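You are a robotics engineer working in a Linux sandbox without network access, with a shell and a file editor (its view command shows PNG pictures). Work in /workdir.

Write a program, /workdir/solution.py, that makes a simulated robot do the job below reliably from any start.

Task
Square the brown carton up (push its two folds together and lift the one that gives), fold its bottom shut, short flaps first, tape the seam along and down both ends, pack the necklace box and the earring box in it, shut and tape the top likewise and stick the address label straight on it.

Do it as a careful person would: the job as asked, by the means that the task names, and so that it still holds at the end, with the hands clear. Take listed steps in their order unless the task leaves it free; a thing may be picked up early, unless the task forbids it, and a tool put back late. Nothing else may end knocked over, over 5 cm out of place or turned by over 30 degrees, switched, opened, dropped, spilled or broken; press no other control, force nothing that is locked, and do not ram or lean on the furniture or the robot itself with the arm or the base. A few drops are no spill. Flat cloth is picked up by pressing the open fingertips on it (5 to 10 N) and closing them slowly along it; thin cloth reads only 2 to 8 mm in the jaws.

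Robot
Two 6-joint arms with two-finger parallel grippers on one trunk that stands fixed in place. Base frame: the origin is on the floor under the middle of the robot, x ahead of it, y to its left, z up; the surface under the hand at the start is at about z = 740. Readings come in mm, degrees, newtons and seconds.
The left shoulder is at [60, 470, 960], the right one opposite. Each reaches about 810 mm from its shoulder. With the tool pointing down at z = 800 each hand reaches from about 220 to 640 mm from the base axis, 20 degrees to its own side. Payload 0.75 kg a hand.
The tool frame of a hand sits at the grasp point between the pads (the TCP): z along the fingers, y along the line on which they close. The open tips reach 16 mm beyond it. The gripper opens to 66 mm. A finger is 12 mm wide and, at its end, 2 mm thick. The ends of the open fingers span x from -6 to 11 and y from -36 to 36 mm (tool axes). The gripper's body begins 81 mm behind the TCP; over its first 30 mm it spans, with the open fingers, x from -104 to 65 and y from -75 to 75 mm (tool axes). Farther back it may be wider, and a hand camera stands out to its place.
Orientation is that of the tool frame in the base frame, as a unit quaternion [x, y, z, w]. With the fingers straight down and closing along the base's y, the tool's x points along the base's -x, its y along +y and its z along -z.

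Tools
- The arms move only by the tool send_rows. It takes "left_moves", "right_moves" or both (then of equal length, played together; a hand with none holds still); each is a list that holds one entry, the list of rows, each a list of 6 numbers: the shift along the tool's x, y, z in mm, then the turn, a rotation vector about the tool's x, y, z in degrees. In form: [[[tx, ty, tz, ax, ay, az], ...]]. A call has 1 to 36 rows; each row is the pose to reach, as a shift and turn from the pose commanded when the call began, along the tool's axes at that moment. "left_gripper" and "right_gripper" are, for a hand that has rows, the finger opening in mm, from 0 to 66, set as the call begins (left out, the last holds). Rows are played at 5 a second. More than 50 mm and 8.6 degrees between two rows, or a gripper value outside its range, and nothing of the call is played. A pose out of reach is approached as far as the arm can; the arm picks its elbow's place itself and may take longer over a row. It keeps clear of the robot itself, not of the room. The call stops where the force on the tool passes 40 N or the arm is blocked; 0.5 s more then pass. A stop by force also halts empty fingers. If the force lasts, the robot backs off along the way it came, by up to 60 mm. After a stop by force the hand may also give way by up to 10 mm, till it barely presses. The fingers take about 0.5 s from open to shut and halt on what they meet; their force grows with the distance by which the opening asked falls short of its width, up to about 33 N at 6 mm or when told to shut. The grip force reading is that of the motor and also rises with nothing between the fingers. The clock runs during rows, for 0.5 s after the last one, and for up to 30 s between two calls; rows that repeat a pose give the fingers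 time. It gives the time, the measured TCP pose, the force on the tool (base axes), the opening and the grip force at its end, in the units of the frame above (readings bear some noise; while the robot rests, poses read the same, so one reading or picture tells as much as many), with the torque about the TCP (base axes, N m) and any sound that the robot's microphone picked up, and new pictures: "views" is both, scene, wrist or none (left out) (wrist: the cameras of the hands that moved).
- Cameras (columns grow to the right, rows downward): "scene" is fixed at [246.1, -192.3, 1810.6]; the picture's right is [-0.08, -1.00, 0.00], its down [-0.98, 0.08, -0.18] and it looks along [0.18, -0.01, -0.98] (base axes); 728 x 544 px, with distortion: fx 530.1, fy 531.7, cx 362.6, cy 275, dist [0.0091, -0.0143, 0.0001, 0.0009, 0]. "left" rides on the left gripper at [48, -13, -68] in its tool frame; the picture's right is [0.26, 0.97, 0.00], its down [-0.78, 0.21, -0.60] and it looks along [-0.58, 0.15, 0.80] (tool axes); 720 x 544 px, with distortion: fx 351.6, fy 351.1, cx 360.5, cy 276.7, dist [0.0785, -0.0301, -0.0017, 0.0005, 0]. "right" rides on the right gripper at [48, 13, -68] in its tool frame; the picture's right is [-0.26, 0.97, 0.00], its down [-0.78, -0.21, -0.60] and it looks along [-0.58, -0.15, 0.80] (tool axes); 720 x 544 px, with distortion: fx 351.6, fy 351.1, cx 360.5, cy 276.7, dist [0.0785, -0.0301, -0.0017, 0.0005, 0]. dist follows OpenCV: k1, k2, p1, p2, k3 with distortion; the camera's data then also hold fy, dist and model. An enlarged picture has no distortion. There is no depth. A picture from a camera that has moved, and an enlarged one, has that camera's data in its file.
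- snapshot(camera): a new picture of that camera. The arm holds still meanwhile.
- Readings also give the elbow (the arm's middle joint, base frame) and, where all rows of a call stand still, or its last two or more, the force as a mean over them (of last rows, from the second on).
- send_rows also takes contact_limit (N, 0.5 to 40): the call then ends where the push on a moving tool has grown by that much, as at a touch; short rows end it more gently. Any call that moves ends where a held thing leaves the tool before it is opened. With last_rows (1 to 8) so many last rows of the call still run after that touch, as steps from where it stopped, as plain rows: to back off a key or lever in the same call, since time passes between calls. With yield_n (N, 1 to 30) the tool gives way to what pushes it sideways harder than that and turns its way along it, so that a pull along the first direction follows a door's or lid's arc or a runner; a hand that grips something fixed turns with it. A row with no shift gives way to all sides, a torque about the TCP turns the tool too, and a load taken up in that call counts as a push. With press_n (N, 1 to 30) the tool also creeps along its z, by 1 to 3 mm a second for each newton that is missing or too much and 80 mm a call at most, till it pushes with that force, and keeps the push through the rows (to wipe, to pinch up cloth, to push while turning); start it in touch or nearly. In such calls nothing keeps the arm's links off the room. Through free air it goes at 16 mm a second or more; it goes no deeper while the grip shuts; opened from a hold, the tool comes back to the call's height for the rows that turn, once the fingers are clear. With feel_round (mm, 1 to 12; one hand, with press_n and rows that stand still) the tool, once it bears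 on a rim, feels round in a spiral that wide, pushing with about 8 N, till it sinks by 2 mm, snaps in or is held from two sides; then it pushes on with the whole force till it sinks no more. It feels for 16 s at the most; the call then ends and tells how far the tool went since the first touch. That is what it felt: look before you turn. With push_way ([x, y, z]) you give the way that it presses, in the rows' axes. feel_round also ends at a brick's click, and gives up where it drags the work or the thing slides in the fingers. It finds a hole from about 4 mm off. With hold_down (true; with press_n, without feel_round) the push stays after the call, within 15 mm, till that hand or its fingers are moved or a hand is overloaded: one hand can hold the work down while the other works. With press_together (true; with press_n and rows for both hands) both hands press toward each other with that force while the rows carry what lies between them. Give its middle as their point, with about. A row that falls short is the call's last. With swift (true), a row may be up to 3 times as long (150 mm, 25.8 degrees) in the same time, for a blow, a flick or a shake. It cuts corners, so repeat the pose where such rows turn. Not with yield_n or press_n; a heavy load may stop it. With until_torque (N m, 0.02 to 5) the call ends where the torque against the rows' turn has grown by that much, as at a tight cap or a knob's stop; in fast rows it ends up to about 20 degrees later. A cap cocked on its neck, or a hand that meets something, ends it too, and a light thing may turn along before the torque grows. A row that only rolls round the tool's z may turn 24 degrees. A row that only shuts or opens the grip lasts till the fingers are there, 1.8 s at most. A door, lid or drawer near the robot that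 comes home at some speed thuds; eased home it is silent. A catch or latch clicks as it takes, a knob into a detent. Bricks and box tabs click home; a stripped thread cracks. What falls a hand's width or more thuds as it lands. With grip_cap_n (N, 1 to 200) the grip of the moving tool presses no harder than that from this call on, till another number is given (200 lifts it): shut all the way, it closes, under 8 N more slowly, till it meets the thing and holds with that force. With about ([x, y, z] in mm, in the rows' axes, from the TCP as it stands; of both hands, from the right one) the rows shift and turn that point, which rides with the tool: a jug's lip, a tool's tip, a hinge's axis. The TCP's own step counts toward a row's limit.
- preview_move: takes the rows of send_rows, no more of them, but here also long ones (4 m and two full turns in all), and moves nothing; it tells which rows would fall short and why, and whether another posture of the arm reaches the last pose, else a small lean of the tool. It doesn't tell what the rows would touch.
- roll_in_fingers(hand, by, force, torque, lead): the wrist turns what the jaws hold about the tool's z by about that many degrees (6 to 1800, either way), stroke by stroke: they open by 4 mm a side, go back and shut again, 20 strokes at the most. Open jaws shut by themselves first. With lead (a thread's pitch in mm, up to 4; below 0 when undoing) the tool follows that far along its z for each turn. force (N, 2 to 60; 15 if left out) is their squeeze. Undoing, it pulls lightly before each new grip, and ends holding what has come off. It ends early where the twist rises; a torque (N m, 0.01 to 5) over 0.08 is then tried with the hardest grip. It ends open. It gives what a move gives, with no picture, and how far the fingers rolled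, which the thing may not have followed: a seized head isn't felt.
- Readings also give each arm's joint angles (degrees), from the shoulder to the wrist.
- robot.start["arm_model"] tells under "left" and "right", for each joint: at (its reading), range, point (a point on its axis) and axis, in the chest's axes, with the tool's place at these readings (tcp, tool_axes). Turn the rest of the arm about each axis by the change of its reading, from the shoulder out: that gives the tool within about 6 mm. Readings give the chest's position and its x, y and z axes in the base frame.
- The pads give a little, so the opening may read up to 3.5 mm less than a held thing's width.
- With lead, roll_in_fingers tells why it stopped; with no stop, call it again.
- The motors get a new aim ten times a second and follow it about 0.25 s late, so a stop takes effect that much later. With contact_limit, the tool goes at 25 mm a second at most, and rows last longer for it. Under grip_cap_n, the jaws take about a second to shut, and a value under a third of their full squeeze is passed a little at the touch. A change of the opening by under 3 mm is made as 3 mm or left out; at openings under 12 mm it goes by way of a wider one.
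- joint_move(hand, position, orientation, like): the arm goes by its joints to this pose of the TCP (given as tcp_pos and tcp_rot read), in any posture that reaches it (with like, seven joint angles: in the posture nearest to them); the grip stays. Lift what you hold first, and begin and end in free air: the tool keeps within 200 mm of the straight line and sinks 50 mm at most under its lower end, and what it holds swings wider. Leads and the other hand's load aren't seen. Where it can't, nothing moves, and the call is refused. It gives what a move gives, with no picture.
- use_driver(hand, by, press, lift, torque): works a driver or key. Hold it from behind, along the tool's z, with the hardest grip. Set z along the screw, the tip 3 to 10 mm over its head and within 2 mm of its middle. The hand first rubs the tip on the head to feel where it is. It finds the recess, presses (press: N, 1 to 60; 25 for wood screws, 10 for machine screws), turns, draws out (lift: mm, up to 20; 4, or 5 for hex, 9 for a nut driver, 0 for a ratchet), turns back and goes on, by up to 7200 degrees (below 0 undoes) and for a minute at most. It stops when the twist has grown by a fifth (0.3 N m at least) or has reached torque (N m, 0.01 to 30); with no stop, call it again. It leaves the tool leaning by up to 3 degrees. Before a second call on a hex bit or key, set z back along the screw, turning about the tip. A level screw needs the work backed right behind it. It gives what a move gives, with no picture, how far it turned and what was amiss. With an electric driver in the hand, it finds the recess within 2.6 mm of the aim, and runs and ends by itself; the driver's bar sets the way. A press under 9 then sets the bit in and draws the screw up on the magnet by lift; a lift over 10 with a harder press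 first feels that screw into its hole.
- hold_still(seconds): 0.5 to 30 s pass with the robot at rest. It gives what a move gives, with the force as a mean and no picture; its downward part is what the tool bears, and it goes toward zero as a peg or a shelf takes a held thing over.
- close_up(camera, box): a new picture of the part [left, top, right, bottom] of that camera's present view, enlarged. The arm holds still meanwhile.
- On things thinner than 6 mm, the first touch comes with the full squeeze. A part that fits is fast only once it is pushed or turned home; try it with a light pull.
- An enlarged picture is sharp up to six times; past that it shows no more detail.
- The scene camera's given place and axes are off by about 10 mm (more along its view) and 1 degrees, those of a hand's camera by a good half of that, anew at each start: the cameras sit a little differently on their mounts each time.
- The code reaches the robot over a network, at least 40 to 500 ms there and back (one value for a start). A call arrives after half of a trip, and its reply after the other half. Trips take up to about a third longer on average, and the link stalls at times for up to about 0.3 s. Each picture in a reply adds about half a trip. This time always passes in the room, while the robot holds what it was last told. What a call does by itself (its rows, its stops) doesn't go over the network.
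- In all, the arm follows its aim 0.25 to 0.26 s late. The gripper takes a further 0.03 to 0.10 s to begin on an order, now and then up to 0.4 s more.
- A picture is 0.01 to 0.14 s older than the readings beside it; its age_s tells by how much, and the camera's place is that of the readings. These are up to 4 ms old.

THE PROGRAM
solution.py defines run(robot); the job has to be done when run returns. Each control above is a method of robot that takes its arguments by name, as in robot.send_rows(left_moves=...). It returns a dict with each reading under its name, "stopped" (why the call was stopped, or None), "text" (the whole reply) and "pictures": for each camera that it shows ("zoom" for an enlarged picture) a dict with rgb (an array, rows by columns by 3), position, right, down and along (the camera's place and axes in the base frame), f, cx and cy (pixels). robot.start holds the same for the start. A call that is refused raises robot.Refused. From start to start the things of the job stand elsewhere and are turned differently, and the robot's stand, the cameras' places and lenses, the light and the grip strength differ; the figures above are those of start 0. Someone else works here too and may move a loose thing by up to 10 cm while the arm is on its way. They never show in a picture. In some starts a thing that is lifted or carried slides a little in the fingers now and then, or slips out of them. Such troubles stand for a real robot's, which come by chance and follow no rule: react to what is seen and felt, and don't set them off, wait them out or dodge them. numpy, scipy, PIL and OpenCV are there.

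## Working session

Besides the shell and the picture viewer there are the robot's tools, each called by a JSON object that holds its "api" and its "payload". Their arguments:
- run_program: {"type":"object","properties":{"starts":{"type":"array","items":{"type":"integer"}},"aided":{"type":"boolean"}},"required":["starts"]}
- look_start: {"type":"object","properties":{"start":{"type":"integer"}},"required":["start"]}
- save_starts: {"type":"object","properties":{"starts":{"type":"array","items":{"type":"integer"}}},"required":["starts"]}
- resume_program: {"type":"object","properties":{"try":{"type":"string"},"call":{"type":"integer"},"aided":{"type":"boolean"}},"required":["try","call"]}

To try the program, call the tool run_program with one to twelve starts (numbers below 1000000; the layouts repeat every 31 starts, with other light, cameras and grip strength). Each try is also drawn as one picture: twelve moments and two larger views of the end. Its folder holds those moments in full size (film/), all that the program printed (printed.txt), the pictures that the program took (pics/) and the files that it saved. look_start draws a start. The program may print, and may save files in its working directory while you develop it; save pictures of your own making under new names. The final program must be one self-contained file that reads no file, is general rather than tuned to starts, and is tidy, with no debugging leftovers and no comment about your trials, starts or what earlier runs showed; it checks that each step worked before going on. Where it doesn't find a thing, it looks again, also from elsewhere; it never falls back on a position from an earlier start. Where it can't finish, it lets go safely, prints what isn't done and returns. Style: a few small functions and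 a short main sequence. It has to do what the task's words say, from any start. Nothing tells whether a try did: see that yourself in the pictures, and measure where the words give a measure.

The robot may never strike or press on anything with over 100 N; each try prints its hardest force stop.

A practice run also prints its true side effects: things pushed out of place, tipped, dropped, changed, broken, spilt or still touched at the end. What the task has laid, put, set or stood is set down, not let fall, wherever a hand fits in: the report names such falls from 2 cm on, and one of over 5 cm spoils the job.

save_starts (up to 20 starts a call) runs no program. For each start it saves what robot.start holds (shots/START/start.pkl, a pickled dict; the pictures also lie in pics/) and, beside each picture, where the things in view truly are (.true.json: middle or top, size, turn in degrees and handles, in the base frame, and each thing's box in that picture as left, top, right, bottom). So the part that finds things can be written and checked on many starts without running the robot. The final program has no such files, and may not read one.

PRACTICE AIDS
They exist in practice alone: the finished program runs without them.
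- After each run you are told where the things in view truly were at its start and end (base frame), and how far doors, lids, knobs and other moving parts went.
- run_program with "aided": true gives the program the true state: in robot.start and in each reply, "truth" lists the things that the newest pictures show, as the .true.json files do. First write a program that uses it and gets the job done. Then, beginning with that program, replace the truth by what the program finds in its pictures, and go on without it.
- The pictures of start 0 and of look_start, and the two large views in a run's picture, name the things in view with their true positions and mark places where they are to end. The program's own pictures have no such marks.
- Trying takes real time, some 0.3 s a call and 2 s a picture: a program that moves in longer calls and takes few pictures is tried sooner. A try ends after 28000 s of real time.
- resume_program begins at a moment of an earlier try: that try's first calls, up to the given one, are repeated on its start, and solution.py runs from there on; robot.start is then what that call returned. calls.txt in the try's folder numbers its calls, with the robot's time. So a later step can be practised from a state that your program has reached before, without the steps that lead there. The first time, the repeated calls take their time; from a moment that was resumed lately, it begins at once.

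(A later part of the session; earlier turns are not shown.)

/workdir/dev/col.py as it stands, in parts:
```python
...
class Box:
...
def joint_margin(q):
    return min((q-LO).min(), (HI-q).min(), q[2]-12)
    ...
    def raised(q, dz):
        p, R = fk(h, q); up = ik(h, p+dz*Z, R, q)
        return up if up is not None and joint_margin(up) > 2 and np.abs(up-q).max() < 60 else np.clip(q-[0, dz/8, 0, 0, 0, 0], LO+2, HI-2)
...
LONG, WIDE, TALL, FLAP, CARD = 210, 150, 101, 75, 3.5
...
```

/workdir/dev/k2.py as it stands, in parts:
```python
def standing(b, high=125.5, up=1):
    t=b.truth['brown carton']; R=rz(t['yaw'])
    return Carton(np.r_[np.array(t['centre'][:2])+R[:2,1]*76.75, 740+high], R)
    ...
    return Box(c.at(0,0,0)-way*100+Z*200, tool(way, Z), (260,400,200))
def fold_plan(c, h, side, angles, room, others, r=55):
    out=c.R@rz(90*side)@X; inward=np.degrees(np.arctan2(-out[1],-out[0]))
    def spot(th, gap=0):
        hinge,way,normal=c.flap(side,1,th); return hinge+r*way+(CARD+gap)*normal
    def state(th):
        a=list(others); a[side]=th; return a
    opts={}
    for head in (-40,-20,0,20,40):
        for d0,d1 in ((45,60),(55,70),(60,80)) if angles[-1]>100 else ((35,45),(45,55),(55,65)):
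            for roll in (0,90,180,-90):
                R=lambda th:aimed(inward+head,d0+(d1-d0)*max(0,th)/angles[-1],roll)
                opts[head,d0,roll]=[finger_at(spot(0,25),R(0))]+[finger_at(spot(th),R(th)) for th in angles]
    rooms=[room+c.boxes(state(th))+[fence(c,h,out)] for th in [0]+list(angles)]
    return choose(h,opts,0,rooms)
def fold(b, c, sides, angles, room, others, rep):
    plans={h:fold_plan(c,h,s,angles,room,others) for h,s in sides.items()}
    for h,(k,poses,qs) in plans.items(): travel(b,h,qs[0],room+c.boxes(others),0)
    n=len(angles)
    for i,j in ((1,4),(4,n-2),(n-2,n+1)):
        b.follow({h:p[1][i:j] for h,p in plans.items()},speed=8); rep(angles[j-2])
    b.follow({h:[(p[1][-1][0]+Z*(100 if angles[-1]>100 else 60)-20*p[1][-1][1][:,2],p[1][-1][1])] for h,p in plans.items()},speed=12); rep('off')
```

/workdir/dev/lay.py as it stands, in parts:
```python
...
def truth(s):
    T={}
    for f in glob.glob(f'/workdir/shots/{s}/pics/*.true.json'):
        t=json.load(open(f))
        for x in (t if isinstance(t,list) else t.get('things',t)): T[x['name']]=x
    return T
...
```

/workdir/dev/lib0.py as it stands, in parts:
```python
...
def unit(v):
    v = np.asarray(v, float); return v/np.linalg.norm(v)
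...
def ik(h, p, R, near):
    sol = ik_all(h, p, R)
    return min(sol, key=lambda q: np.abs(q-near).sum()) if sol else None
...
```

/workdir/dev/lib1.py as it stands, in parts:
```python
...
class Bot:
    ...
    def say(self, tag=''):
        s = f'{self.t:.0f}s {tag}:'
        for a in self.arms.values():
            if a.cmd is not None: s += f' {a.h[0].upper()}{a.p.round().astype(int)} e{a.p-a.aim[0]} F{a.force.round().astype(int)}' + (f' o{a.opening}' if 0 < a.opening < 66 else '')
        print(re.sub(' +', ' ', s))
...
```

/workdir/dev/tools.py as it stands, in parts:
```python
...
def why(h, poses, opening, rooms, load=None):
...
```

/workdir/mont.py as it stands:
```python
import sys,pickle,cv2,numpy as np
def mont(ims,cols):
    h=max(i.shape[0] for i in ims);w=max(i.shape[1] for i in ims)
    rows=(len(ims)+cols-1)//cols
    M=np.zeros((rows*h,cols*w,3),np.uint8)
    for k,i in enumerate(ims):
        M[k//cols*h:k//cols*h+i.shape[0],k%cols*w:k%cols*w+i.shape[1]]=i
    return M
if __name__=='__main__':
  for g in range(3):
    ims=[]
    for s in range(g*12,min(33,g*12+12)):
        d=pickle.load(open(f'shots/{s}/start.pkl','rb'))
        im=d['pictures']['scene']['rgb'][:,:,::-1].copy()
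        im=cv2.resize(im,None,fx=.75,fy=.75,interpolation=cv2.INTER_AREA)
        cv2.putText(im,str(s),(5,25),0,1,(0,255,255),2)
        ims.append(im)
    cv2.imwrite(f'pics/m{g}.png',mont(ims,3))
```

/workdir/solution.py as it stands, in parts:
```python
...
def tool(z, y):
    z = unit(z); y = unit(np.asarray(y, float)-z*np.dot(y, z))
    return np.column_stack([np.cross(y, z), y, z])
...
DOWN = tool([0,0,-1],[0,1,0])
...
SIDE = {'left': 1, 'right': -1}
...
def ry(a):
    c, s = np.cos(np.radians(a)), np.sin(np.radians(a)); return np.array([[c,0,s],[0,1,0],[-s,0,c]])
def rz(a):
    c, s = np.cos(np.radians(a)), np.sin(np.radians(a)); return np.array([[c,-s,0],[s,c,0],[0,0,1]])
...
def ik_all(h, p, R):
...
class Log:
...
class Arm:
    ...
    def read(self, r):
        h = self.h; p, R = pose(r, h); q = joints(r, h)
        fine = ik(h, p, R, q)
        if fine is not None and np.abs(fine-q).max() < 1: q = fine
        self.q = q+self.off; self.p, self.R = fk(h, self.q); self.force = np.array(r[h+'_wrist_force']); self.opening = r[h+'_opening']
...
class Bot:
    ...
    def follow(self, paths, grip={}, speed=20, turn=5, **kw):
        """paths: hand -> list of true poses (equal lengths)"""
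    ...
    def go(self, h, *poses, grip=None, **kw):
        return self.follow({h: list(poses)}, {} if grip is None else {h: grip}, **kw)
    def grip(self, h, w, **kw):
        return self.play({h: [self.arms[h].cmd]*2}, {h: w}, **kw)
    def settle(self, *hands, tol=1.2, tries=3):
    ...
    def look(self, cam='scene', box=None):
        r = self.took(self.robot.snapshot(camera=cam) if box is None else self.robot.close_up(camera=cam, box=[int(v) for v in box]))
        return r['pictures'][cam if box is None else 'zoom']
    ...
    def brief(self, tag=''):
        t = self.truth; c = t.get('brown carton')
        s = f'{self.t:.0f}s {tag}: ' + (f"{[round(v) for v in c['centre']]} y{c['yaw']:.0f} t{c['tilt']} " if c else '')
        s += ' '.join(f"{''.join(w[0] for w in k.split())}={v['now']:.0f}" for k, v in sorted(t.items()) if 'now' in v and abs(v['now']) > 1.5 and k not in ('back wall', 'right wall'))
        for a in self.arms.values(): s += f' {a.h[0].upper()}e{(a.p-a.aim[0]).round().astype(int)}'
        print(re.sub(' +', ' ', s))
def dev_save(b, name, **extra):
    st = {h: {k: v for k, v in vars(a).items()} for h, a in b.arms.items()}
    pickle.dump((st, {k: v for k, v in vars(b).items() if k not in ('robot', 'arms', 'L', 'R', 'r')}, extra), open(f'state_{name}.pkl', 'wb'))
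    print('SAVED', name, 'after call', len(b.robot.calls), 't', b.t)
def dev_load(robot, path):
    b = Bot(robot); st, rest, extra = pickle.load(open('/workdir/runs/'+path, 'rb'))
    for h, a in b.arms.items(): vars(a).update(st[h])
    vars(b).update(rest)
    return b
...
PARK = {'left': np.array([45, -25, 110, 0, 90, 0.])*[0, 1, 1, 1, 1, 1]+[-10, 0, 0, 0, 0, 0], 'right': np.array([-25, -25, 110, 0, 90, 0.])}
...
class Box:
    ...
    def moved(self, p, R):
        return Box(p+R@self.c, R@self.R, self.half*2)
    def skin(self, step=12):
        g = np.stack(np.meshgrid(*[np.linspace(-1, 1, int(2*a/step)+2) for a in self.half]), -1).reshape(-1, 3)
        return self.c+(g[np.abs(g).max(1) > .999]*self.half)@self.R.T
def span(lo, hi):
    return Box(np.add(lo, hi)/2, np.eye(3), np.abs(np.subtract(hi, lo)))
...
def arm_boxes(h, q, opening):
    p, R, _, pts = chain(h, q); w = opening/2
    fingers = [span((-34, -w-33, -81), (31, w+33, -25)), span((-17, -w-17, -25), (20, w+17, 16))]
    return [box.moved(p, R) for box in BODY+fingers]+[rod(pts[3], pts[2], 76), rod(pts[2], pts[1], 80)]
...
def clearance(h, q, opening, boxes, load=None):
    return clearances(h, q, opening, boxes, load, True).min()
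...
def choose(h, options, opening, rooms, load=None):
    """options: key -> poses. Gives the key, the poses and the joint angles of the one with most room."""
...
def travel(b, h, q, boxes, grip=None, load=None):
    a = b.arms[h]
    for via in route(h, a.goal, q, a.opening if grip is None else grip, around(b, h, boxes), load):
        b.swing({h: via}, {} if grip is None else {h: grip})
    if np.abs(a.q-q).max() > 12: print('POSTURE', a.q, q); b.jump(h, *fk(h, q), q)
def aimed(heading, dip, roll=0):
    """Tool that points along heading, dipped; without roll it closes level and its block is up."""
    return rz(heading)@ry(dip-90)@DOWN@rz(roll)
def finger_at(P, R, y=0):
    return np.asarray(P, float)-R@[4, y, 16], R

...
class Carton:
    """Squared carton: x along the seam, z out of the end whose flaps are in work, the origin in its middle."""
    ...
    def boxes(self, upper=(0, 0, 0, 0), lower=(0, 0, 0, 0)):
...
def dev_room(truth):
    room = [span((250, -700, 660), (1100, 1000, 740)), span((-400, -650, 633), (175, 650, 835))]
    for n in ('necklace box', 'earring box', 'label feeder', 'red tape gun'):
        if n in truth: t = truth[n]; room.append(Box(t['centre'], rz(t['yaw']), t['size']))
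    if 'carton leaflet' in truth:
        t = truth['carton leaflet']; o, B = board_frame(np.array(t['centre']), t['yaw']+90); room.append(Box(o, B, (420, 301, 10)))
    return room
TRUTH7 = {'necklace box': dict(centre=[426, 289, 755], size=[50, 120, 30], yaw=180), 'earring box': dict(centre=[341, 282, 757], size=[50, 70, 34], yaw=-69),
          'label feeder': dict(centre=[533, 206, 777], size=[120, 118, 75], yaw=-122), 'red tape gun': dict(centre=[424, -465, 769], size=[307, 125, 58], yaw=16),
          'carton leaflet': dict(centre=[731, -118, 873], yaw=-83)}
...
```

{"api": "resume_program", "payload": {"try": "048_start7", "call": 129, "aided": true}}

```text
start 7: the program ran to its end; ended at 349 s after 24 calls; force stops 0; side effects: none; picture: runs/050_start7/film.png
truly, at the start (base frame, mm): brown carton middle [415.0, -60.0, 742.0], turned -89.0 degrees; necklace box middle [366.0, 119.0, 755.0], turned -120.0 degrees; brown carton inside top [371.0, -61.0, 818.0], turned -89.0 degrees; earring box middle [341.0, 282.0, 757.0], turned -69.0 degrees; address label middle [501.0, 226.0, 815.0], turned -122.0 degrees; label feeder middle [533.0, 206.0, 777.0], turned -122.0 degrees; brown carton left bottom flap middle [330.0, -32.0, 748.0], turned to 0.0 degrees (shut 90.0, open 0.0); brown carton front bottom flap middle [327.0, -62.0, 742.0], turned to 0.0 degrees (shut 90.0, open 0.0); brown carton left wall middle [415.0, -30.0, 748.0], turned to 2.0 degrees (shut 90.0, open 0.0); brown carton back bottom flap middle [330.0, -212.0, 751.0], turned to 0.0 degrees (shut 90.0, open 0.0); brown carton back wall middle [419.0, -210.0, 751.0], turned to 178.0 degrees (shut 90.0, open 0.0); brown carton left top flap middle [500.0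, -28.0, 748.0], turned to 0.0 degrees (shut 90.0, open 0.0); brown carton front top flap middle [504.0, -58.0, 742.0], turned to 0.0 degrees (shut 90.0, open 0.0); brown carton back top flap middle [508.0, -208.0, 751.0], turned to 0.0 degrees (shut 90.0, open 0.0); duster middle [336.0, 502.0, 760.0], its own corners [[322.0, 521.0, 741.0], [285.0, 430.0, 746.0], [390.0, 440.0, 741.0], [392.0, 612.0, 741.0]], 18% lying open
truly, at the end (base frame, mm): brown carton middle [370.0, -194.0, 866.0], turned -38.0 degrees; necklace box middle [426.0, 289.0, 755.0], turned 180.0 degrees; brown carton inside top [417.0, -134.0, 911.0], turned -38.0 degrees; earring box middle [341.0, 282.0, 757.0], turned -69.0 degrees; address label middle [501.0, 226.0, 815.0], turned -122.0 degrees; brown carton right bottom flap middle [475.0, -177.0, 906.0], turned to 101.1 degrees (shut 90.0, open 0.0); brown carton back bottom flap middle [469.0, -77.0, 955.0], turned to 0.6 degrees (shut 90.0, open 0.0); brown carton right wall middle [504.0, -201.0, 866.0], turned to 87.4 degrees (shut 90.0, open 0.0); brown carton front bottom flap middle [370.0, -194.0, 955.0], turned to 0.1 degrees (shut 90.0, open 0.0); brown carton back wall middle [469.0, -77.0, 866.0], turned to 92.6 degrees (shut 90.0, open 0.0); brown carton left bottom flap middle [361.0, -93.0, 929.0], turned to 65.7 degrees (shut 90.0, open 0.0); brown carton right top flap middle [504.0, -201.0, 782.0], turned to -0.0 degrees (shut 90.0, open 0.0); brown carton left wall middle [335.0, -70.0, 866.0], turned to 87.4 degrees (shut 90.0, open 0.0); brown carton back top flap middle [469.0, -77.0, 778.0], turned to 0.9 degrees (shut 90.0, open 0.0); brown carton front top flap middle [369.0, -195.0, 778.0], turned to -0.9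 degrees (shut 90.0, open 0.0); brown carton left top flap middle [336.0, -71.0, 782.0], turned to 1.3 degrees (shut 90.0, open 0.0)
truly, parts that move: brown carton left bottom flap turns from 90 (shut) to 0 (open) degrees: 0 at the start, 0 to 66.3 on the way, 65.7 at the end; brown carton front bottom flap turns from 90 (shut) to 0 (open) degrees: 0 at the start, 0 to 0.1 on the way, 0.1 at the end; brown carton left wall turns from 90 (shut) to 0 (open) degrees: 2 at the start, 2 to 89 on the way, 87.4 at the end; brown carton back bottom flap turns from 90 (shut) to 0 (open) degrees: 0 at the start, 0 to 0.6 on the way, 0.6 at the end; brown carton back wall turns from 90 (shut) to 0 (open) degrees: 178 at the start, 91 to 178 on the way, 92.6 at the end; brown carton left top flap turns from 90 (shut) to 0 (open) degrees: 0 at the start, 0 to 1.3 on the way, 1.3 at the end; brown carton front top flap turns from 90 (shut) to 0 (open) degrees: 0 at the start, -5.8 to 0.2 on the way, -0.9 at the end; brown carton back top flap turns from 90 (shut) to 0 (open) degrees: 0 at the start, 0 to 7.4 on the way, 0.9 at the end
   choose right [20 10 -1] score 13 [ 34.  28.  66.   3.  76. -15.] [ 34.  32.  76.   3.  63. -16.]
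316s down: [366, -188, 866] y-41 t90 lbf=66 lw=89 rbf=118 Le[ 2 -1 -1] Re[-2 2 1]
316s : L[ 302 511 1083] e[ 2.3 -1.5 -1. ] F[9 2 5] R[ 490 -164 898] e[-2. 2.2 1.4] F[3 0 7]
318s 45: [363, -190, 866] y-40 t90 lbf=66 lw=89 rbf=129 Le[ 2 -1 -1] Re[-4 1 1]
318s : L[ 302 511 1083] e[ 2. -1.4 -1.2] F[8 0 5] R[ 494 -171 898] e[-4.3 1.4 0.7] F[-12 -6 1] o44.4
STOP 320.1 stopped in row 3 (right hand): the held thing left the tool; the comma []
321s 30: [365, -191, 867] y-39 t90 lbf=66 lw=89 rbf=141 Le[ 2 -2 -2] Re[0 0 0]
321s : L[ 302 511 1083] e[ 1.7 -1.5 -1.6] F[ 3 -1 2] R[ 501 -174 898] e[0.2 0.2 0.3] F[-13 -8 -1] o30.1
STOP 323.1 stopped in row 3 (right hand): the held thing left the tool; the comma []
324s 20: [368, -195, 866] y-39 t90 lbf=66 lw=89 rbf=152 Le[ 2 -2 -2] Re[0 0 0]
324s : L[ 301 511 1083] e[ 1.6 -1.5 -1.7] F[2 0 1] R[ 507 -181 898] e[0. 0. 0.] F[-12 -6 0] o20.5
328s off: [369, -195, 866] y-39 t90 lbf=66 lw=89 rbf=87 Le[ 2 -2 -2] Re[-1 0 0]
328s : L[ 301 511 1082] e[ 1.6 -1.5 -1.8] F[ 0 -1 0] R[ 491 -167 979] e[-0.7 -0.2 -0. ] F[ 0 -1 -8]
332s 10: [372, -189, 872] y-39 t90 btf=6 ftf=-3 lbf=66 lw=87 rbf=106 Le[ 1 -2 -2] Re[ 8 2 31]
332s : L[ 301 511 1082] e[ 1.5 -1.5 -1.9] F[1 0 1] R[ 518 -181 928] e[ 8.2 1.8 31. ] F[-12 -8 17] o12.0
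348s off: [370, -194, 866] y-38 t90 lbf=66 lw=87 rbf=101 Le[ 1 -1 -2] Re[0 0 2]
348s : L[ 301 511 1082] e[ 1.4 -1.4 -1.9] F[1 0 0] R[ 491 -166 981] e[-0.4 0.3 1.6] F[ 0 0 -8]
```

```bash
cd /workdir
cat >> dev/k2.py <<'E'
def astride(c,side,x,z,y,lean_,flip):
    Q=c.R@rz(90*side); R=Q@tool(-Z,X*flip)@ry(-lean_)
    return finger_at(c.c+Q@[x,y,47+z],R)
def crimp_plan(c,h,side,room):
    opts={(y,l,f):[astride(c,side,x,z,y,l,f) for x,z in ((84,50),(84,-32),(102,-32))] for y in (-20,0,20) for l in (0,10,20,-10,-20) for f in (1,-1)}
    up=[70,0,70,0]; up[side]=None
    return choose(h,opts,66,room+c.boxes(up))
def crimp(b,c,h,side,room,rep):
    key,p,qs=crimp_plan(c,h,side,room); travel(b,h,qs[0],room+c.boxes([70,0,70,0]),66)
    b.go(h,p[1],p[2],speed=10); b.grip(h,14); b.grip(h,14); rep('crimp'); b.grip(h,66); b.go(h,(p[2][0]+82*Z,p[2][1])); rep('off')
E
cat > dev/e22.py <<'E'
def run(robot):
    robot=Log(robot); b=dev_load(robot,'048_start7/state_short.pkl')
    room=dev_room(TRUTH7)
    def rep(t): b.look(); b.brief(t)
    c=standing(b); travel(b,'left',PARK['left'],room+c.boxes([70,0,70,0]))
    for side in (0,2):
        crimp(b,standing(b),'right',side,room,rep)
    c=standing(b); print(c.c); dev_save(b,'crimped')
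    fold(b,c,{'right':3,'left':1},[0,15,30,45,60,75,90],room,[90,0,90,0],rep)
    c=standing(b); print(c.c); dev_save(b,'long')
E
./mk k1 k2 e22; cat > /tmp/t1.py <<'E'
exec(open('/workdir/solution.py').read())
room=dev_room(TRUTH7); c=Carton((417.4,-130.1,865.5),rz(-41))
for side in (0,2): crimp_plan(c,'right',side,room)
E
python3 /tmp/t1.py
```

```text
   choose right [20 10 -1] score 13 [ 34.  29.  65.   3.  77. -16.] [ 32.  33.  74.   3.  64. -19.]
   choose right [-20  10   1] score 13 [53. 25. 71. -1. 74.  5.] [56. 29. 80. -1. 61.  7.]
```

{"api": "resume_program", "payload": {"try": "048_start7", "call": 129, "aided": true}}

```text
start 7: the program ran to its end; ended at 363 s after 32 calls; force stops 0; side effects: none; picture: runs/051_start7/film.png
truly, at the start (base frame, mm): brown carton middle [415.0, -60.0, 742.0], turned -89.0 degrees; necklace box middle [366.0, 119.0, 755.0], turned -120.0 degrees; brown carton inside top [371.0, -61.0, 818.0], turned -89.0 degrees; earring box middle [341.0, 282.0, 757.0], turned -69.0 degrees; address label middle [501.0, 226.0, 815.0], turned -122.0 degrees; label feeder middle [533.0, 206.0, 777.0], turned -122.0 degrees; brown carton left bottom flap middle [330.0, -32.0, 748.0], turned to 0.0 degrees (shut 90.0, open 0.0); brown carton front bottom flap middle [327.0, -62.0, 742.0], turned to 0.0 degrees (shut 90.0, open 0.0); brown carton left wall middle [415.0, -30.0, 748.0], turned to 2.0 degrees (shut 90.0, open 0.0); brown carton back bottom flap middle [330.0, -212.0, 751.0], turned to 0.0 degrees (shut 90.0, open 0.0); brown carton back wall middle [419.0, -210.0, 751.0], turned to 178.0 degrees (shut 90.0, open 0.0); brown carton left top flap middle [500.0, -28.0, 748.0], turned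 to 0.0 degrees (shut 90.0, open 0.0); brown carton front top flap middle [504.0, -58.0, 742.0], turned to 0.0 degrees (shut 90.0, open 0.0); brown carton back top flap middle [508.0, -208.0, 751.0], turned to 0.0 degrees (shut 90.0, open 0.0); duster middle [336.0, 502.0, 760.0], its own corners [[322.0, 521.0, 741.0], [285.0, 430.0, 746.0], [390.0, 440.0, 741.0], [392.0, 612.0, 741.0]], 18% lying open
truly, at the end (base frame, mm): brown carton middle [365.0, -180.0, 866.0], turned -39.0 degrees; necklace box middle [426.0, 289.0, 755.0], turned 180.0 degrees; brown carton inside top [413.0, -121.0, 911.0], turned -39.0 degrees; earring box middle [341.0, 282.0, 757.0], turned -69.0 degrees; address label middle [501.0, 226.0, 815.0], turned -122.0 degrees; brown carton front bottom flap middle [381.0, -160.0, 945.0], turned to 43.2 degrees (shut 90.0, open 0.0); brown carton back bottom flap middle [451.0, -86.0, 945.0], turned to 42.3 degrees (shut 90.0, open 0.0); brown carton left bottom flap middle [362.0, -81.0, 913.0], turned to 89.6 degrees (shut 90.0, open 0.0); brown carton right bottom flap middle [470.0, -165.0, 910.0], turned to 94.5 degrees (shut 90.0, open 0.0); brown carton back wall middle [467.0, -66.0, 866.0], turned to 92.6 degrees (shut 90.0, open 0.0); brown carton left wall middle [333.0, -55.0, 866.0], turned to 87.4 degrees (shut 90.0, open 0.0); brown carton right wall middle [498.0, -191.0, 866.0], turned to 87.4 degrees (shut 90.0, open 0.0); brown carton back top flap middle [467.0, -66.0, 778.0], turned to 0.3 degrees (shut 90.0, open 0.0); brown carton front top flap middle [365.0, -180.0, 778.0], turned to 1.0 degrees (shut 90.0, open 0.0); brown carton right top flap middle [498.0, -191.0, 782.0], turned to 0.0 degrees (shut 90.0,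 open 0.0); carton leaflet middle [731.0, -118.0, 873.0], turned -83.0 degrees
truly, parts that move: brown carton left bottom flap turns from 90 (shut) to 0 (open) degrees: 0 at the start, 0 to 159.2 on the way, 89.6 at the end; brown carton front bottom flap turns from 90 (shut) to 0 (open) degrees: 0 at the start, 0 to 86.1 on the way, 43.2 at the end; brown carton left wall turns from 90 (shut) to 0 (open) degrees: 2 at the start, 2 to 88.7 on the way, 87.4 at the end; brown carton back bottom flap turns from 90 (shut) to 0 (open) degrees: 0 at the start, 0 to 84.2 on the way, 42.3 at the end; brown carton back wall turns from 90 (shut) to 0 (open) degrees: 178 at the start, 91.3 to 178 on the way, 92.6 at the end; brown carton left top flap turns from 90 (shut) to 0 (open) degrees: 0 at the start, 0 to 1.3 on the way, 1.2 at the end; brown carton front top flap turns from 90 (shut) to 0 (open) degrees: 0 at the start, -0.2 to 1 on the way, 1 at the end; brown carton back top flap turns from 90 (shut) to 0 (open) degrees: 0 at the start, 0 to 1.4 on the way, 0.3 at the end
   choose right [20 10 -1] score 13 [ 34.  29.  65.   3.  77. -16.] [ 32.  33.  74.   3.  64. -19.]
STOP 318.4 stopped in row 1 (right hand): the held thing left the tool; the comma []
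320s crimp: [365, -191, 866] y-39 t90 lbf=66 lw=88 rbf=164 Le[ 1 -2 -1] Re[1 0 0]
324s off: [369, -195, 866] y-40 t90 lbf=66 lw=88 rbf=95 Le[ 1 -2 -1] Re[1 0 0]
   choose right [-20  10   1] score 13 [53. 24. 73. -1. 73.  3.] [55. 28. 82. -1. 60.  6.]
334s crimp: [367, -191, 866] y-39 t90 lbf=159 lw=88 rbf=95 Le[ 1 -1 -1] Re[0 2 3]
338s off: [362, -187, 866] y-38 t90 lbf=90 lw=88 rbf=94 Le[ 1 -1 -1] Re[0 0 1]
[ 409.3 -126.5  865.5]
SAVED crimped after call 20 t 337.7
   choose right [20 35 90] score 12 [ 22. -10. 135.  75.  41. -15.] [ 32.   8. 118.  61.  32.   2.]
   choose left [ 40  35 180] score 11 [ 40.  39.  64.  54.  49. 105.] [ 50.  47.  53.  36.  48. 125.]
356s 30: [370, -173, 866] y-42 t90 bbf=24 fbf=21 lbf=90 lw=87 rbf=94 Le[19 10 0] Re[-2 -2 -1]
358s 45: [370, -174, 866] y-42 t90 bbf=37 fbf=38 lbf=90 lw=87 rbf=94 Le[21 10 3] Re[ 0 -2 1]
360s 90: [369, -174, 866] y-42 t90 bbf=84 fbf=86 lbf=90 lw=87 rbf=94 Le[16 7 9] Re[ 2 -1 4]
362s off: [365, -180, 866] y-39 t90 bbf=42 fbf=43 lbf=90 lw=87 rbf=94 Le[ 3 0 -3] Re[-1 0 -1]
[ 413.3 -120.4  865.5]
SAVED long after call 32 t 362.5
```

```bash
cd /workdir
python3 - <<'E'
s=open('/workdir/dev/k2.py').read()
s=s.replace("def fold(b, c, sides, angles, room, others, rep):","def lift(b,hs,up=60): b.follow({h:[(b.arms[h].aim[0]+Z*up-20*b.arms[h].aim[1][:,2],b.arms[h].aim[1])] for h in hs},speed=12)\ndef fold(b, c, sides, angles, room, others, rep):")
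i=s.index("    n=len(angles)"); j=s.index("def astride")
s=s[:i]+"    b.follow({h:p[1][1:] for h,p in plans.items()},speed=8); rep(angles[-1])\n"+s[j:]
s=s.replace("def fold_plan(c, h, side, angles, room, others, r=55):","def fold_plan(c, h, side, angles, room, others, r=55, x=0):")
s=s.replace("b.grip(h,14); b.grip(h,14); rep('crimp'); b.grip(h,66)","b.grip(h,14); b.grip(h,14); b.grip(h,66)")
s+='''
def astride_seam(c,x,y,z,heading,dip,roll): return finger_at(c.at(x,y,54+z),aimed(heading,dip,roll))
def gun_in_tool(b):
    t=b.truth['red tape gun']; a=b.R
    ce=a.R.T@(t['centre']-a.p); d=ce-a.R.T@(t['handles'][0]-a.p)
    G=ry(-np.degrees(np.arctan2(d[2],d[0])))
    G=G@rz(np.degrees(np.arcsin(d[1]/np.linalg.norm(d)))-11)
    return ce,G
HANG=(np.array([66,20.5,70]),ry(-41.7))
ROLLER=np.array([141.5,-48.5,0])
GUN=[span((-153,-30,-17),(-27,-6,17)),span((-14,-44,-29),(92,61,29)),span((90,-60,-29),(153,-20,29))]
def gun_at(c,held,x,z,tilt,y=0):
    G=c.R@ry(tilt)@np.column_stack([-Z,-X,Y]); R=G@held[1].T
    return c.at(x,y,z)-G@ROLLER-R@held[0],R
def gun_skin(held): return np.vstack([g.moved(*held).skin(20) for g in GUN])
def gun_boxes(held,p,R): return [g.moved(*held).moved(p,R) for g in GUN]
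def hold_plan(c,room):
    extra=[]
    for x,z in ((-125,0),(-110,66),(-45,66)):
        p,R=gun_at(c,HANG,x,z,0); extra+=gun_boxes(HANG,p,R)+arm_boxes('right',min(ik_all('right',p,R),key=lambda q:abs(q[3])),22)
    yaw=np.degrees(np.arctan2(c.R[1,0],c.R[0,0]))
    opts={(x,hd,dip,roll):[astride_seam(c,x,y,z,yaw+hd,dip,roll) for y,z in ((16,75),(16,45),(8,20),(0,0))] for x in (35,50) for hd in (-35,-45,-55) for dip in (45,52,60) for roll in (0,180)}
    return choose('left',opts,66,room+extra+c.boxes([90,90,90,90]))
def take_gun(b,room,g=(424,-465,16)):
    G=lambda x,y,z:np.array([g[0],g[1],740.])+rz(g[2])@[x,y,z]
    def at(i,lam):
        v=ry(i)@[-238,0,29]; R=rz(g[2])@ry(-lam)@DOWN
        return G(148+v[0],-18,v[2])-R@[4,0,8],R
    p,R=at(0,0)
    travel(b,'right',min(ik_all('right',p+100*Z,R),key=lambda q:abs(q[3])),room,66); b.go('right',(p,R)); b.settle('right'); b.grip('right',0); b.grip('right',0)
    b.go('right',*[at(i,lam) for i,lam in ((15,20),(30,55),(42,80),(52,80),(62,80))],speed=12,turn=4)
    p,R=at(62,80); b.go('right',(p+50*Z,R),speed=10)
    b.go('right',(p+110*Z,rz(g[2])@ry(-50)@DOWN),speed=10,turn=3)
'''
open('/workdir/dev/k2.py','w').write(s)
E
cat > dev/e23.py <<'E'
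c0=Carton((412,-116.5,865.5),rz(-89))
def gripnear(c,depth,lift=0,x=0,slant=-10): return c.at(x,-76.75,125.5-depth+lift), c.R@ry(slant)@tool(-Z,Y)
turn=[Carton(c0.c+[-5*k,95*k,0],rz(-89+49*k)) for k in (0,.33,.66,1)]
opts={(s,f):[(p,R@rz(f)) for p,R in [gripnear(c0,-25,0,0,s),gripnear(c0,10,0,0,s)]+[gripnear(c,10,25,0,s) for c in turn]+[gripnear(turn[-1],10,0,0,s),gripnear(turn[-1],-30,0,0,s)]] for s in (-20,-10,0,10) for f in (0,180)}
def run(robot):
    robot=Log(robot); b=dev_load(robot,'047_start7/state_stand.pkl')
    room=dev_room(TRUTH7)
    def rep(t): b.look(); b.brief(t)
    key,poses,qs=choose('right',opts,30,room); travel(b,'right',qs[0],room+c0.boxes(),30)
    b.go('right',poses[1],speed=10); b.grip('right',0); b.go('right',*poses[2:-1],speed=10); b.grip('right',30); b.go('right',poses[-1]); rep('turned')
    c=standing(b); dev_save(b,'stand40')
    fold(b,c,{'left':2,'right':0},[0,15,30,45,60,75,90,105],room,[0,0,0,0],rep); lift(b,SIDE,100)
    travel(b,'left',PARK['left'],room+c.boxes([55,0,55,0])); rep('short')
    for side in (0,2): crimp(b,standing(b),'right',side,room,rep)
    c=standing(b); dev_save(b,'crimped')
    fold(b,c,{'right':3,'left':1},[0,15,30,45,60,75,92],room,[90,0,90,0],rep); lift(b,['left'],80)
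    dev_save(b,'long'); rep('long'); print(standing(b).c)
E
./mk k1 k2 e23; cat > /tmp/t1.py <<'E'
exec(open('/workdir/solution.py').read()); exec(open('/workdir/dev/tools.py').read().split('def why')[1].join(['def why','']))
room=dev_room(TRUTH7); choose('right',opts,30,room); c=turn[-1]
for side in (0,2): crimp_plan(c,'right',side,room)
for sides,an,oth in (({'left':2,'right':0},[0,15,30,45,60,75,90,105],[0]*4),({'left':1,'right':3},[0,15,30,45,60,75,92],[90,0,90,0])):
  Q={}
  for h,s in sides.items(): k,p,Q[h]=fold_plan(c,h,s,an,room,oth)
  print([round(clearance('left',l,0,arm_boxes('right',r,0))) for l,r in zip(Q['left'],Q['right'])])
k,p,q=hold_plan(c,room); why('left',p,66,arm_boxes('right',Q['right'][-1],0))
why('right',[gun_at(c,HANG,*a) for a in ((-140,0,0),(-110,66,0),(0,66,10),(110,66,30),(120,0,50),(120,0,70))],22,room+c.boxes([90]*4))
E
python3 /tmp/t1.py
```

```text
   choose right [-10   0] score 26 [ 55.  24.  66.  -6.  98. 143.] [ 57.  28.  58. -10.  95.  96.]
   choose right [20 10 -1] score 12 [44. 48. 31.  1. 91. -6.] [42. 47. 48.  1. 75. -8.]
   choose right [-20  10   1] score 6 [61. 52. 22. -2. 96. 11.] [63. 50. 43. -2. 77. 13.]
   choose left [  0  55 -90] score 6 [ 65.   4. 108. -23.  38. 129.] [ 58.  28.  79.  -8.  53. 112.]
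   choose right [-40  60 180] score -2 [ 28.  38.  53.  29.  80. 105.] [ 44.  42.  54.   8.  79. 122.]
[238, 188, 151, 116, 85, 59, 38, 24, 18]
   choose left [ 20  35 -90] score 14 [27. 41. 59. 56. 78. -4.] [39. 41. 63. 47. 67.  3.]
   choose right [-20  35 -90] score 12 [ 66.   0. 123. -77.  30.   7.] [ 61.  19. 102. -51.  28. -20.]
[207, 157, 128, 101, 76, 57, 44, 38]
   choose left [ 50 -35  60   0] score -7 [ 48.  46.  33.  14.  74. -27.] [ 50.  45.  49.  14.  59. -30.]
   [ 454.  -37. 1010.] [ 48.  46.  33.  14.  74. -27.] gap 21.0 box 0 of 9
   [454. -37. 980.] [ 48.  44.  42.  14.  67. -29.] gap 8.0 box 0 of 9
   [449. -43. 955.] [ 49.  45.  46.  14.  63. -30.] gap -3.0 box 0 of 9
   [444. -49. 935.] [ 50.  45.  49.  14.  59. -30.] gap -6.0 box 0 of 9
   [ 273.   80. 1103.] [ 75.  18.  70. -25.  49.  34.] gap 172.0 box 1 of 19
   [ 296.   61. 1169.] [ 71.  18.  58. -18.  59.  24.] gap 172.0 box 1 of 19
   [ 412.  -37. 1170.] [48. 11. 68. 10. 53. -0.] gap 178.0 box 1 of 19
   [ 558. -159. 1151.] [ 19.  26.  52.  45.  70. -21.] gap 164.0 box 1 of 19
   [ 619. -210. 1040.] [  8.  43.  50.  65.  76. -29.] gap 143.0 box 1 of 19
   [ 657. -242.  973.] [  3.  66.  26.  77.  86. -16.] gap 49.0 box 6 of 19
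```

```bash
cd /workdir; python3 - <<'E'
s=open('/workdir/dev/k2.py').read()
s=s.replace("return hinge+r*way+(CARD+gap)*normal","return hinge+r*way+(CARD+gap)*normal-c.R[:,0]*30*(side%2)")
open('/workdir/dev/k2.py','w').write(s)
s=open('/workdir/dev/e23.py').read()
s+='''    c=standing(b); k,p,q=hold_plan(c,room)
    travel(b,'left',q[0],room+c.boxes([90,45,90,90]),66); b.go('left',*p[1:],speed=8); b.settle('left',tries=1)
    b.go('left',(p[-1][0]-7*Z,p[-1][1]),speed=4); rep('hold'); b.say()
    lift(b,['right'],80); rep('held'); c=standing(b)
    take_gun(b,room+c.boxes([90]*4)); rep('gun'); print(gun_in_tool(b),b.truth['red tape gun'])
    dev_save(b,'gun')
'''
open('/workdir/dev/e23.py','w').write(s)
E
./mk k1 k2 e23; python3 /tmp/t1.py | sed -n 7,14p
```

```text
   choose left [  0  45 180] score 14 [29. 48. 42. 45. 98. 83.] [41. 45. 52. 35. 84. 86.]
   choose right [-20  35 -90] score 12 [ 71.   2. 121. -75.  34.   9.] [ 65.  20. 100. -52.  31. -16.]
[206, 156, 127, 100, 76, 57, 44, 38]
   choose left [ 50 -35  60   0] score -7 [ 48.  46.  33.  14.  74. -27.] [ 50.  45.  49.  14.  59. -30.]
   [ 454.  -37. 1010.] [ 48.  46.  33.  14.  74. -27.] gap 29.0 box 0 of 9
   [454. -37. 980.] [ 48.  44.  42.  14.  67. -29.] gap 19.0 box 0 of 9
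   [449. -43. 955.] [ 49.  45.  46.  14.  63. -30.] gap 5.0 box 0 of 9
   [444. -49. 935.] [ 50.  45.  49.  14.  59. -30.] gap 2.0 box 0 of 9
```

```bash
cd /workdir; sed -i 's/c.R\[:,0\]\*30\*(side%2)/c.R[:,0]*45*(side%2)/' dev/k2.py; ./mk k1 k2 e23; python3 /tmp/t1.py | sed -n 7,14p
```

```text
   choose left [  0  35 -90] score 14 [ 27.  46.  50.  54.  97. -13.] [ 38.  43.  60.  45.  82. -11.]
   choose right [-20  35 -90] score 12 [ 74.   3. 120. -74.  36.   9.] [ 67.  21.  99. -52.  33. -15.]
[208, 159, 130, 102, 79, 60, 47, 41]
   choose left [ 50 -35  60   0] score -7 [ 48.  46.  33.  14.  74. -27.] [ 50.  45.  49.  14.  59. -30.]
   [ 454.  -37. 1010.] [ 48.  46.  33.  14.  74. -27.] gap 35.0 box 0 of 9
   [454. -37. 980.] [ 48.  44.  42.  14.  67. -29.] gap 24.0 box 0 of 9
   [449. -43. 955.] [ 49.  45.  46.  14.  63. -30.] gap 13.0 box 0 of 9
   [444. -49. 935.] [ 50.  45.  49.  14.  59. -30.] gap 10.0 box 5 of 9
```

{"api": "resume_program", "payload": {"try": "047_start7", "call": 109, "aided": true}}

```text
start 7: the program crashed; ended at 297 s after 14 calls; force stops 0; side effects: carton left bottom is still touched; carton right bottom is still touched; carton front bottom is still touched; picture: runs/052_start7/film.png
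truly, at the start (base frame, mm): brown carton middle [415.0, -60.0, 742.0], turned -89.0 degrees; necklace box middle [366.0, 119.0, 755.0], turned -120.0 degrees; brown carton inside top [371.0, -61.0, 818.0], turned -89.0 degrees; earring box middle [341.0, 282.0, 757.0], turned -69.0 degrees; address label middle [501.0, 226.0, 815.0], turned -122.0 degrees; label feeder middle [533.0, 206.0, 777.0], turned -122.0 degrees; brown carton left bottom flap middle [330.0, -32.0, 748.0], turned to 0.0 degrees (shut 90.0, open 0.0); brown carton front bottom flap middle [327.0, -62.0, 742.0], turned to 0.0 degrees (shut 90.0, open 0.0); brown carton left wall middle [415.0, -30.0, 748.0], turned to 2.0 degrees (shut 90.0, open 0.0); brown carton back bottom flap middle [330.0, -212.0, 751.0], turned to 0.0 degrees (shut 90.0, open 0.0); brown carton back wall middle [419.0, -210.0, 751.0], turned to 178.0 degrees (shut 90.0, open 0.0); brown carton left top flap middle [500.0, -28.0, 748.0], turned to 0.0 degrees (shut 90.0, open 0.0); brown carton front top flap middle [504.0, -58.0, 742.0], turned to 0.0 degrees (shut 90.0, open 0.0); brown carton back top flap middle [508.0, -208.0, 751.0], turned to 0.0 degrees (shut 90.0, open 0.0); duster middle [336.0, 502.0, 760.0], its own corners [[322.0, 521.0, 741.0], [285.0, 430.0, 746.0], [390.0, 440.0, 741.0], [392.0, 612.0, 741.0]], 18% lying open
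truly, at the end (base frame, mm): brown carton middle [362.0, -86.0, 866.0], turned -39.0 degrees; necklace box middle [426.0, 289.0, 755.0], turned 180.0 degrees; brown carton inside top [410.0, -27.0, 911.0], turned -39.0 degrees; earring box middle [341.0, 282.0, 757.0], turned -69.0 degrees; address label middle [501.0, 226.0, 815.0], turned -122.0 degrees; brown carton right bottom flap middle [466.0, -71.0, 908.0], turned to 98.3 degrees (shut 90.0, open 0.0); brown carton left bottom flap middle [358.0, 15.0, 907.0], turned to 99.0 degrees (shut 90.0, open 0.0); brown carton right wall middle [495.0, -96.0, 866.0], turned to 88.2 degrees (shut 90.0, open 0.0); brown carton left wall middle [330.0, 39.0, 866.0], turned to 88.2 degrees (shut 90.0, open 0.0); brown carton back bottom flap middle [462.0, 29.0, 955.0], turned to 0.6 degrees (shut 90.0, open 0.0); brown carton front bottom flap middle [362.0, -86.0, 955.0], turned to 0.2 degrees (shut 90.0, open 0.0); brown carton back wall middle [463.0, 30.0, 866.0], turned to 91.8 degrees (shut 90.0, open 0.0); brown carton left top flap middle [330.0, 39.0, 782.0], turned to 1.3 degrees (shut 90.0, open 0.0); brown carton back top flap middle [462.0, 29.0, 778.0], turned to 0.6 degrees (shut 90.0, open 0.0); brown carton front top flap middle [362.0, -86.0, 778.0], turned to 0.6 degrees (shut 90.0, open 0.0); carton leaflet middle [731.0, -118.0, 873.0], turned -83.0 degrees
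truly, parts that move: brown carton left bottom flap turns from 90 (shut) to 0 (open) degrees: 0 at the start, 0 to 99.1 on the way, 99 at the end; brown carton front bottom flap turns from 90 (shut) to 0 (open) degrees: 0 at the start, 0 to 0.4 on the way, 0.2 at the end; brown carton left wall turns from 90 (shut) to 0 (open) degrees: 2 at the start, 2 to 89 on the way, 88.2 at the end; brown carton back bottom flap turns from 90 (shut) to 0 (open) degrees: 0 at the start, 0 to 0.6 on the way, 0.6 at the end; brown carton back wall turns from 90 (shut) to 0 (open) degrees: 178 at the start, 91 to 178 on the way, 91.8 at the end; brown carton left top flap turns from 90 (shut) to 0 (open) degrees: 0 at the start, 0 to 1.3 on the way, 1.3 at the end; brown carton front top flap turns from 90 (shut) to 0 (open) degrees: 0 at the start, 0 to 0.7 on the way, 0.6 at the end; brown carton back top flap turns from 90 (shut) to 0 (open) degrees: 0 at the start, 0 to 0.6 on the way, 0.6 at the end
   choose right [-10   0] score 26 [ 55.  24.  66.  -6.  98. 143.] [ 57.  28.  58. -10.  95.  96.]
278s turned: [363, -85, 866] y-40 t90 lw=89 Le[ 2 -2 4] Re[-2 1 -4]
SAVED stand40 after call 8 t 278.1
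   choose left [  0  55 -90] score 6 [ 64.   5. 107. -22.  38. 128.] [ 58.  30.  77.  -7.  54. 111.]
   choose right [-40  60 180] score -2 [ 28.  39.  52.  29.  81. 105.] [ 43.  42.  53.   9.  79. 122.]
296s 105: [362, -86, 866] y-39 t90 lbf=99 lw=88 rbf=98 Le[-2 -4 4] Re[ 3 -3 7]
Traceback (most recent call last):
  File "solution.py", line 616, in run
    fold(b,c,{'left':2,'right':0},[0,15,30,45,60,75,90,105],room,[0,0,0,0],rep); lift(b,SIDE,100)
                                                                                 ~~~~^^^^^^^^^^^^
  File "solution.py", line 557, in lift
    def lift(b,hs,up=60): b.follow({h:[(b.arms[h].aim[0]+Z*up-20*b.arms[h].aim[1][:,2],b.arms[h].aim[1])] for h in hs},speed=12)
                          ~~~~~~~~^^^^^^^^^^^^^^^^^^^^^^^^^^^^^^^^^^^^^^^^^^^^^^^^^^^^^^^^^^^^^^^^^^^^^^^^^^^^^^^^^^^^^^^^^^^^^^
  File "solution.py", line 185, in follow
    if q is None or (q < LO).any() or (q > HI).any(): raise RuntimeError(f'{h} cannot reach {p} {q}')
                                                      ^^^^^^^^^^^^^^^^^^^^^^^^^^^^^^^^^^^^^^^^^^^^^^^
RuntimeError: right cannot reach [ 453.1  -69.  1036.4] None
```

```bash
cd /workdir; python3 - <<'E'
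s=open('/workdir/dev/k2.py').read()
i=s.index("def lift("); j=s.index("def fold(")
s=s[:i]+'''def raised(a,up):
    p,R=a.aim; home=unit([60-p[0],470*SIDE[a.h]-p[1],0])
    for k in range(8):
        q=ik(a.h,p+Z*up+home*12*k,R,a.goal)
        if q is not None and joint_margin(q)>4: break
    return p+Z*up+home*12*k,R
def lift(b,hs,up=60): b.follow({h:[raised(b.arms[h],up)] for h in hs},speed=12)
'''+s[j:]
open('/workdir/dev/k2.py','w').write(s)
s=open('/workdir/dev/e23.py').read()
i=s.index("    key,poses,qs=choose"); j=s.index("    fold(b,c,{'left':2")
s=s[:i]+"    rep('start'); c=standing(b)\n"+s[j:]
s=s.replace('047_start7/state_stand.pkl','052_start7/state_stand40.pkl').replace('lift(b,SIDE,100)','lift(b,SIDE,80)')
open('/workdir/dev/e24.py','w').write(s)
E
./mk k1 k2 e24
```

```text
(no output)
```

{"api": "resume_program", "payload": {"try": "052_start7", "call": 117, "aided": true}}

```text
start 7: the program crashed; ended at 355 s after 34 calls; force stops 0; side effects: carton left bottom is still touched; carton back bottom is still touched; picture: runs/053_start7/film.png
truly, at the start (base frame, mm): brown carton middle [415.0, -60.0, 742.0], turned -89.0 degrees; necklace box middle [366.0, 119.0, 755.0], turned -120.0 degrees; brown carton inside top [371.0, -61.0, 818.0], turned -89.0 degrees; earring box middle [341.0, 282.0, 757.0], turned -69.0 degrees; address label middle [501.0, 226.0, 815.0], turned -122.0 degrees; label feeder middle [533.0, 206.0, 777.0], turned -122.0 degrees; brown carton left bottom flap middle [330.0, -32.0, 748.0], turned to 0.0 degrees (shut 90.0, open 0.0); brown carton front bottom flap middle [327.0, -62.0, 742.0], turned to 0.0 degrees (shut 90.0, open 0.0); brown carton left wall middle [415.0, -30.0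, 748.0], turned to 2.0 degrees (shut 90.0, open 0.0); brown carton back bottom flap middle [330.0, -212.0, 751.0], turned to 0.0 degrees (shut 90.0, open 0.0); brown carton back wall middle [419.0, -210.0, 751.0], turned to 178.0 degrees (shut 90.0, open 0.0); brown carton left top flap middle [500.0, -28.0, 748.0], turned to 0.0 degrees (shut 90.0, open 0.0); brown carton front top flap middle [504.0, -58.0, 742.0], turned to 0.0 degrees (shut 90.0, open 0.0); brown carton back top flap middle [508.0, -208.0, 751.0], turned to 0.0 degrees (shut 90.0, open 0.0); duster middle [336.0, 502.0, 760.0], its own corners [[322.0, 521.0, 741.0], [285.0, 430.0, 746.0], [390.0, 440.0, 741.0], [392.0, 612.0, 741.0]], 18% lying open
truly, at the end (base frame, mm): brown carton middle [547.0, -47.0, 923.0], turned 22.0 degrees; necklace box middle [426.0, 289.0, 755.0], turned 180.0 degrees; brown carton inside top [492.0, 17.0, 950.0], turned 22.0 degrees; earring box middle [341.0, 282.0, 757.0], turned -69.0 degrees; address label middle [501.0, 226.0, 815.0], turned -122.0 degrees; brown carton left bottom flap middle [388.0, -22.0, 897.0], turned to -1.4 degrees (shut 90.0, open 0.0); brown carton back bottom flap middle [427.0, 72.0, 965.0], turned to 5.8 degrees (shut 90.0, open 0.0); brown carton left wall middle [446.0, -6.0, 837.0], turned to 96.6 degrees (shut 90.0, open 0.0); brown carton right bottom flap middle [520.0, 28.0, 1023.0], turned to 41.4 degrees (shut 90.0, open 0.0); brown carton front bottom flap middle [487.0, -65.0, 986.0], turned to -2.9 degrees (shut 90.0, open 0.0); brown carton back wall middle [486.0, 92.0, 901.0], turned to 83.4 degrees (shut 90.0, open 0.0); brown carton right wall middle [587.0, 52.0, 987.0], turned to 96.6 degrees (shut 90.0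, open 0.0); brown carton left top flap middle [504.0, 10.0, 778.0], turned to 1.4 degrees (shut 90.0, open 0.0); brown carton back top flap middle [546.0, 108.0, 838.0], turned to 1.4 degrees (shut 90.0, open 0.0); brown carton front top flap middle [607.0, -30.0, 860.0], turned to 0.6 degrees (shut 90.0, open 0.0); brown carton right top flap middle [644.0, 68.0, 926.0], turned to 0.0 degrees (shut 90.0, open 0.0)
truly, parts that move: brown carton left bottom flap turns from 90 (shut) to 0 (open) degrees: 0 at the start, -35.3 to 99 on the way, -1.4 at the end; brown carton front bottom flap turns from 90 (shut) to 0 (open) degrees: 0 at the start, -12.3 to 0.4 on the way, -2.9 at the end; brown carton left wall turns from 90 (shut) to 0 (open) degrees: 2 at the start, 2 to 106.1 on the way, 96.6 at the end; brown carton back bottom flap turns from 90 (shut) to 0 (open) degrees: 0 at the start, 0 to 17.2 on the way, 5.8 at the end; brown carton back wall turns from 90 (shut) to 0 (open) degrees: 178 at the start, 74 to 178 on the way, 83.4 at the end; brown carton left top flap turns from 90 (shut) to 0 (open) degrees: 0 at the start, 0 to 1.4 on the way, 1.4 at the end; brown carton front top flap turns from 90 (shut) to 0 (open) degrees: 0 at the start, 0 to 0.8 on the way, 0.6 at the end; brown carton back top flap turns from 90 (shut) to 0 (open) degrees: 0 at the start, 0 to 3.9 on the way, 1.4 at the end
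278s start: [363, -85, 866] y-40 t90 lw=89 Le[ 2 -2 4] Re[-2 1 -4]
   choose left [  0  55 -90] score 6 [ 64.   5. 107. -22.  38. 128.] [ 58.  30.  77.  -7.  54. 111.]
   choose right [-40  60 180] score -2 [ 28.  39.  52.  29.  81. 105.] [ 43.  42.  53.   9.  79. 122.]
297s 105: [362, -86, 866] y-39 t90 lbf=99 lw=88 rbf=98 Le[-2 -4 5] Re[ 2 -3 7]
306s short: [363, -86, 866] y-39 t90 lbf=51 lw=88 rbf=51 Le[ 2 -3 0] Re[-2 2 -3]
   choose right [20 10 -1] score 11 [43. 48. 30.  1. 92. -8.] [ 41.  48.  47.   2.  75. -10.]
322s off: [371, -93, 866] y-38 t90 lbf=50 lw=87 rbf=42 Le[-1 -3 -1] Re[-1 1 -3]
   choose right [-20  10   1] score 12 [59. 48. 31. -1. 91.  7.] [61. 47. 48. -2. 75.  9.]
335s off: [359, -77, 866] y-35 t90 lbf=46 lw=87 rbf=42 Le[-1 -3 -1] Re[-3 1 -3]
SAVED crimped after call 26 t 334.8
   choose right [-20  35 -90] score 12 [ 72.   1. 122. -76.  30.   7.] [ 66.  20. 101. -50.  28. -20.]
   choose left [  0  35 -90] score 14 [ 26.  38.  65.  54.  90. -15.] [ 38.  38.  69.  47.  76. -10.]
352s 92: [550, -76, 923] y8 t87 bbf=17 btf=4 fbf=-12 lbf=-2 lw=106 rbf=43 Le[14 7 25] Re[ 3 -12 -6]
SAVED long after call 33 t 354.8
355s long: [547, -47, 923] y22 t93 bbf=6 fbf=-3 lw=97 rbf=41 Le[-2 -3 0] Re[ 3 -4 -6]
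[518.2  24.2 865.5]
Traceback (most recent call last):
  File "solution.py", line 626, in run
    c=standing(b); k,p,q=hold_plan(c,room)
                         ~~~~~~~~~^^^^^^^^
  File "solution.py", line 597, in hold_plan
    p,R=gun_at(c,HANG,x,z,0); extra+=gun_boxes(HANG,p,R)+arm_boxes('right',min(ik_all('right',p,R),key=lambda q:abs(q[3])),22)
                                                                           ~~~^^^^^^^^^^^^^^^^^^^^^^^^^^^^^^^^^^^^^^^^^^^^
ValueError: min() iterable argument is empty
```

```bash
cd /workdir; sed -i 's/for x,z in ((84,50),(84,-32),(102,-32))/for x,z in ((98,62),(94,-32),(102,-32))/; s/p\[2\]\[0\]+82\*Z/p[2][0]+75*Z/' dev/k2.py; sed -i 's/\[0,15,30,45,60,75,90,105\]/[0,15,30,45,60,75,90,105,122]/' dev/e24.py
python3 - <<'E'
s=open('/workdir/dev/e24.py').read()
s=s.replace("    c=standing(b); dev_save(b,'crimped')","    c=standing(b); dev_save(b,'crimped')\n    if min(b.truth[s+' bottom flap']['now'] for s in ('left','right'))<85: return")
open('/workdir/dev/e24.py','w').write(s)
E
./mk k1 k2 e24; cat > /tmp/t2.py <<'E'
exec(open('/workdir/solution.py').read())
room=dev_room(TRUTH7); c=Carton((412,-27,865.5),rz(-39))
for side in (0,2): crimp_plan(c,'right',side,room)
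for h,s in {'left':2,'right':0}.items(): fold_plan(c,h,s,[0,15,30,45,60,75,90,105,122],room,[0]*4)
E
python3 /tmp/t2.py
```

```text
   choose right [20 10 -1] score 4 [41. 53. 19.  2. 98. -9.] [ 41.  48.  47.   2.  75. -10.]
   choose right [-20  20   1] score 0 [62. 36. 51. -4. 73. 12.] [63. 39. 65. -5. 57. 14.]
   choose left [  0  55 -90] score -1 [ 65.   5. 106. -24.  39. 131.] [ 58.  30.  80.  -8.  52. 114.]
   choose right [-40  60  90] score -3 [28. 41. 47. 29. 83. 16.] [42. 44. 52.  9. 79. 30.]
```

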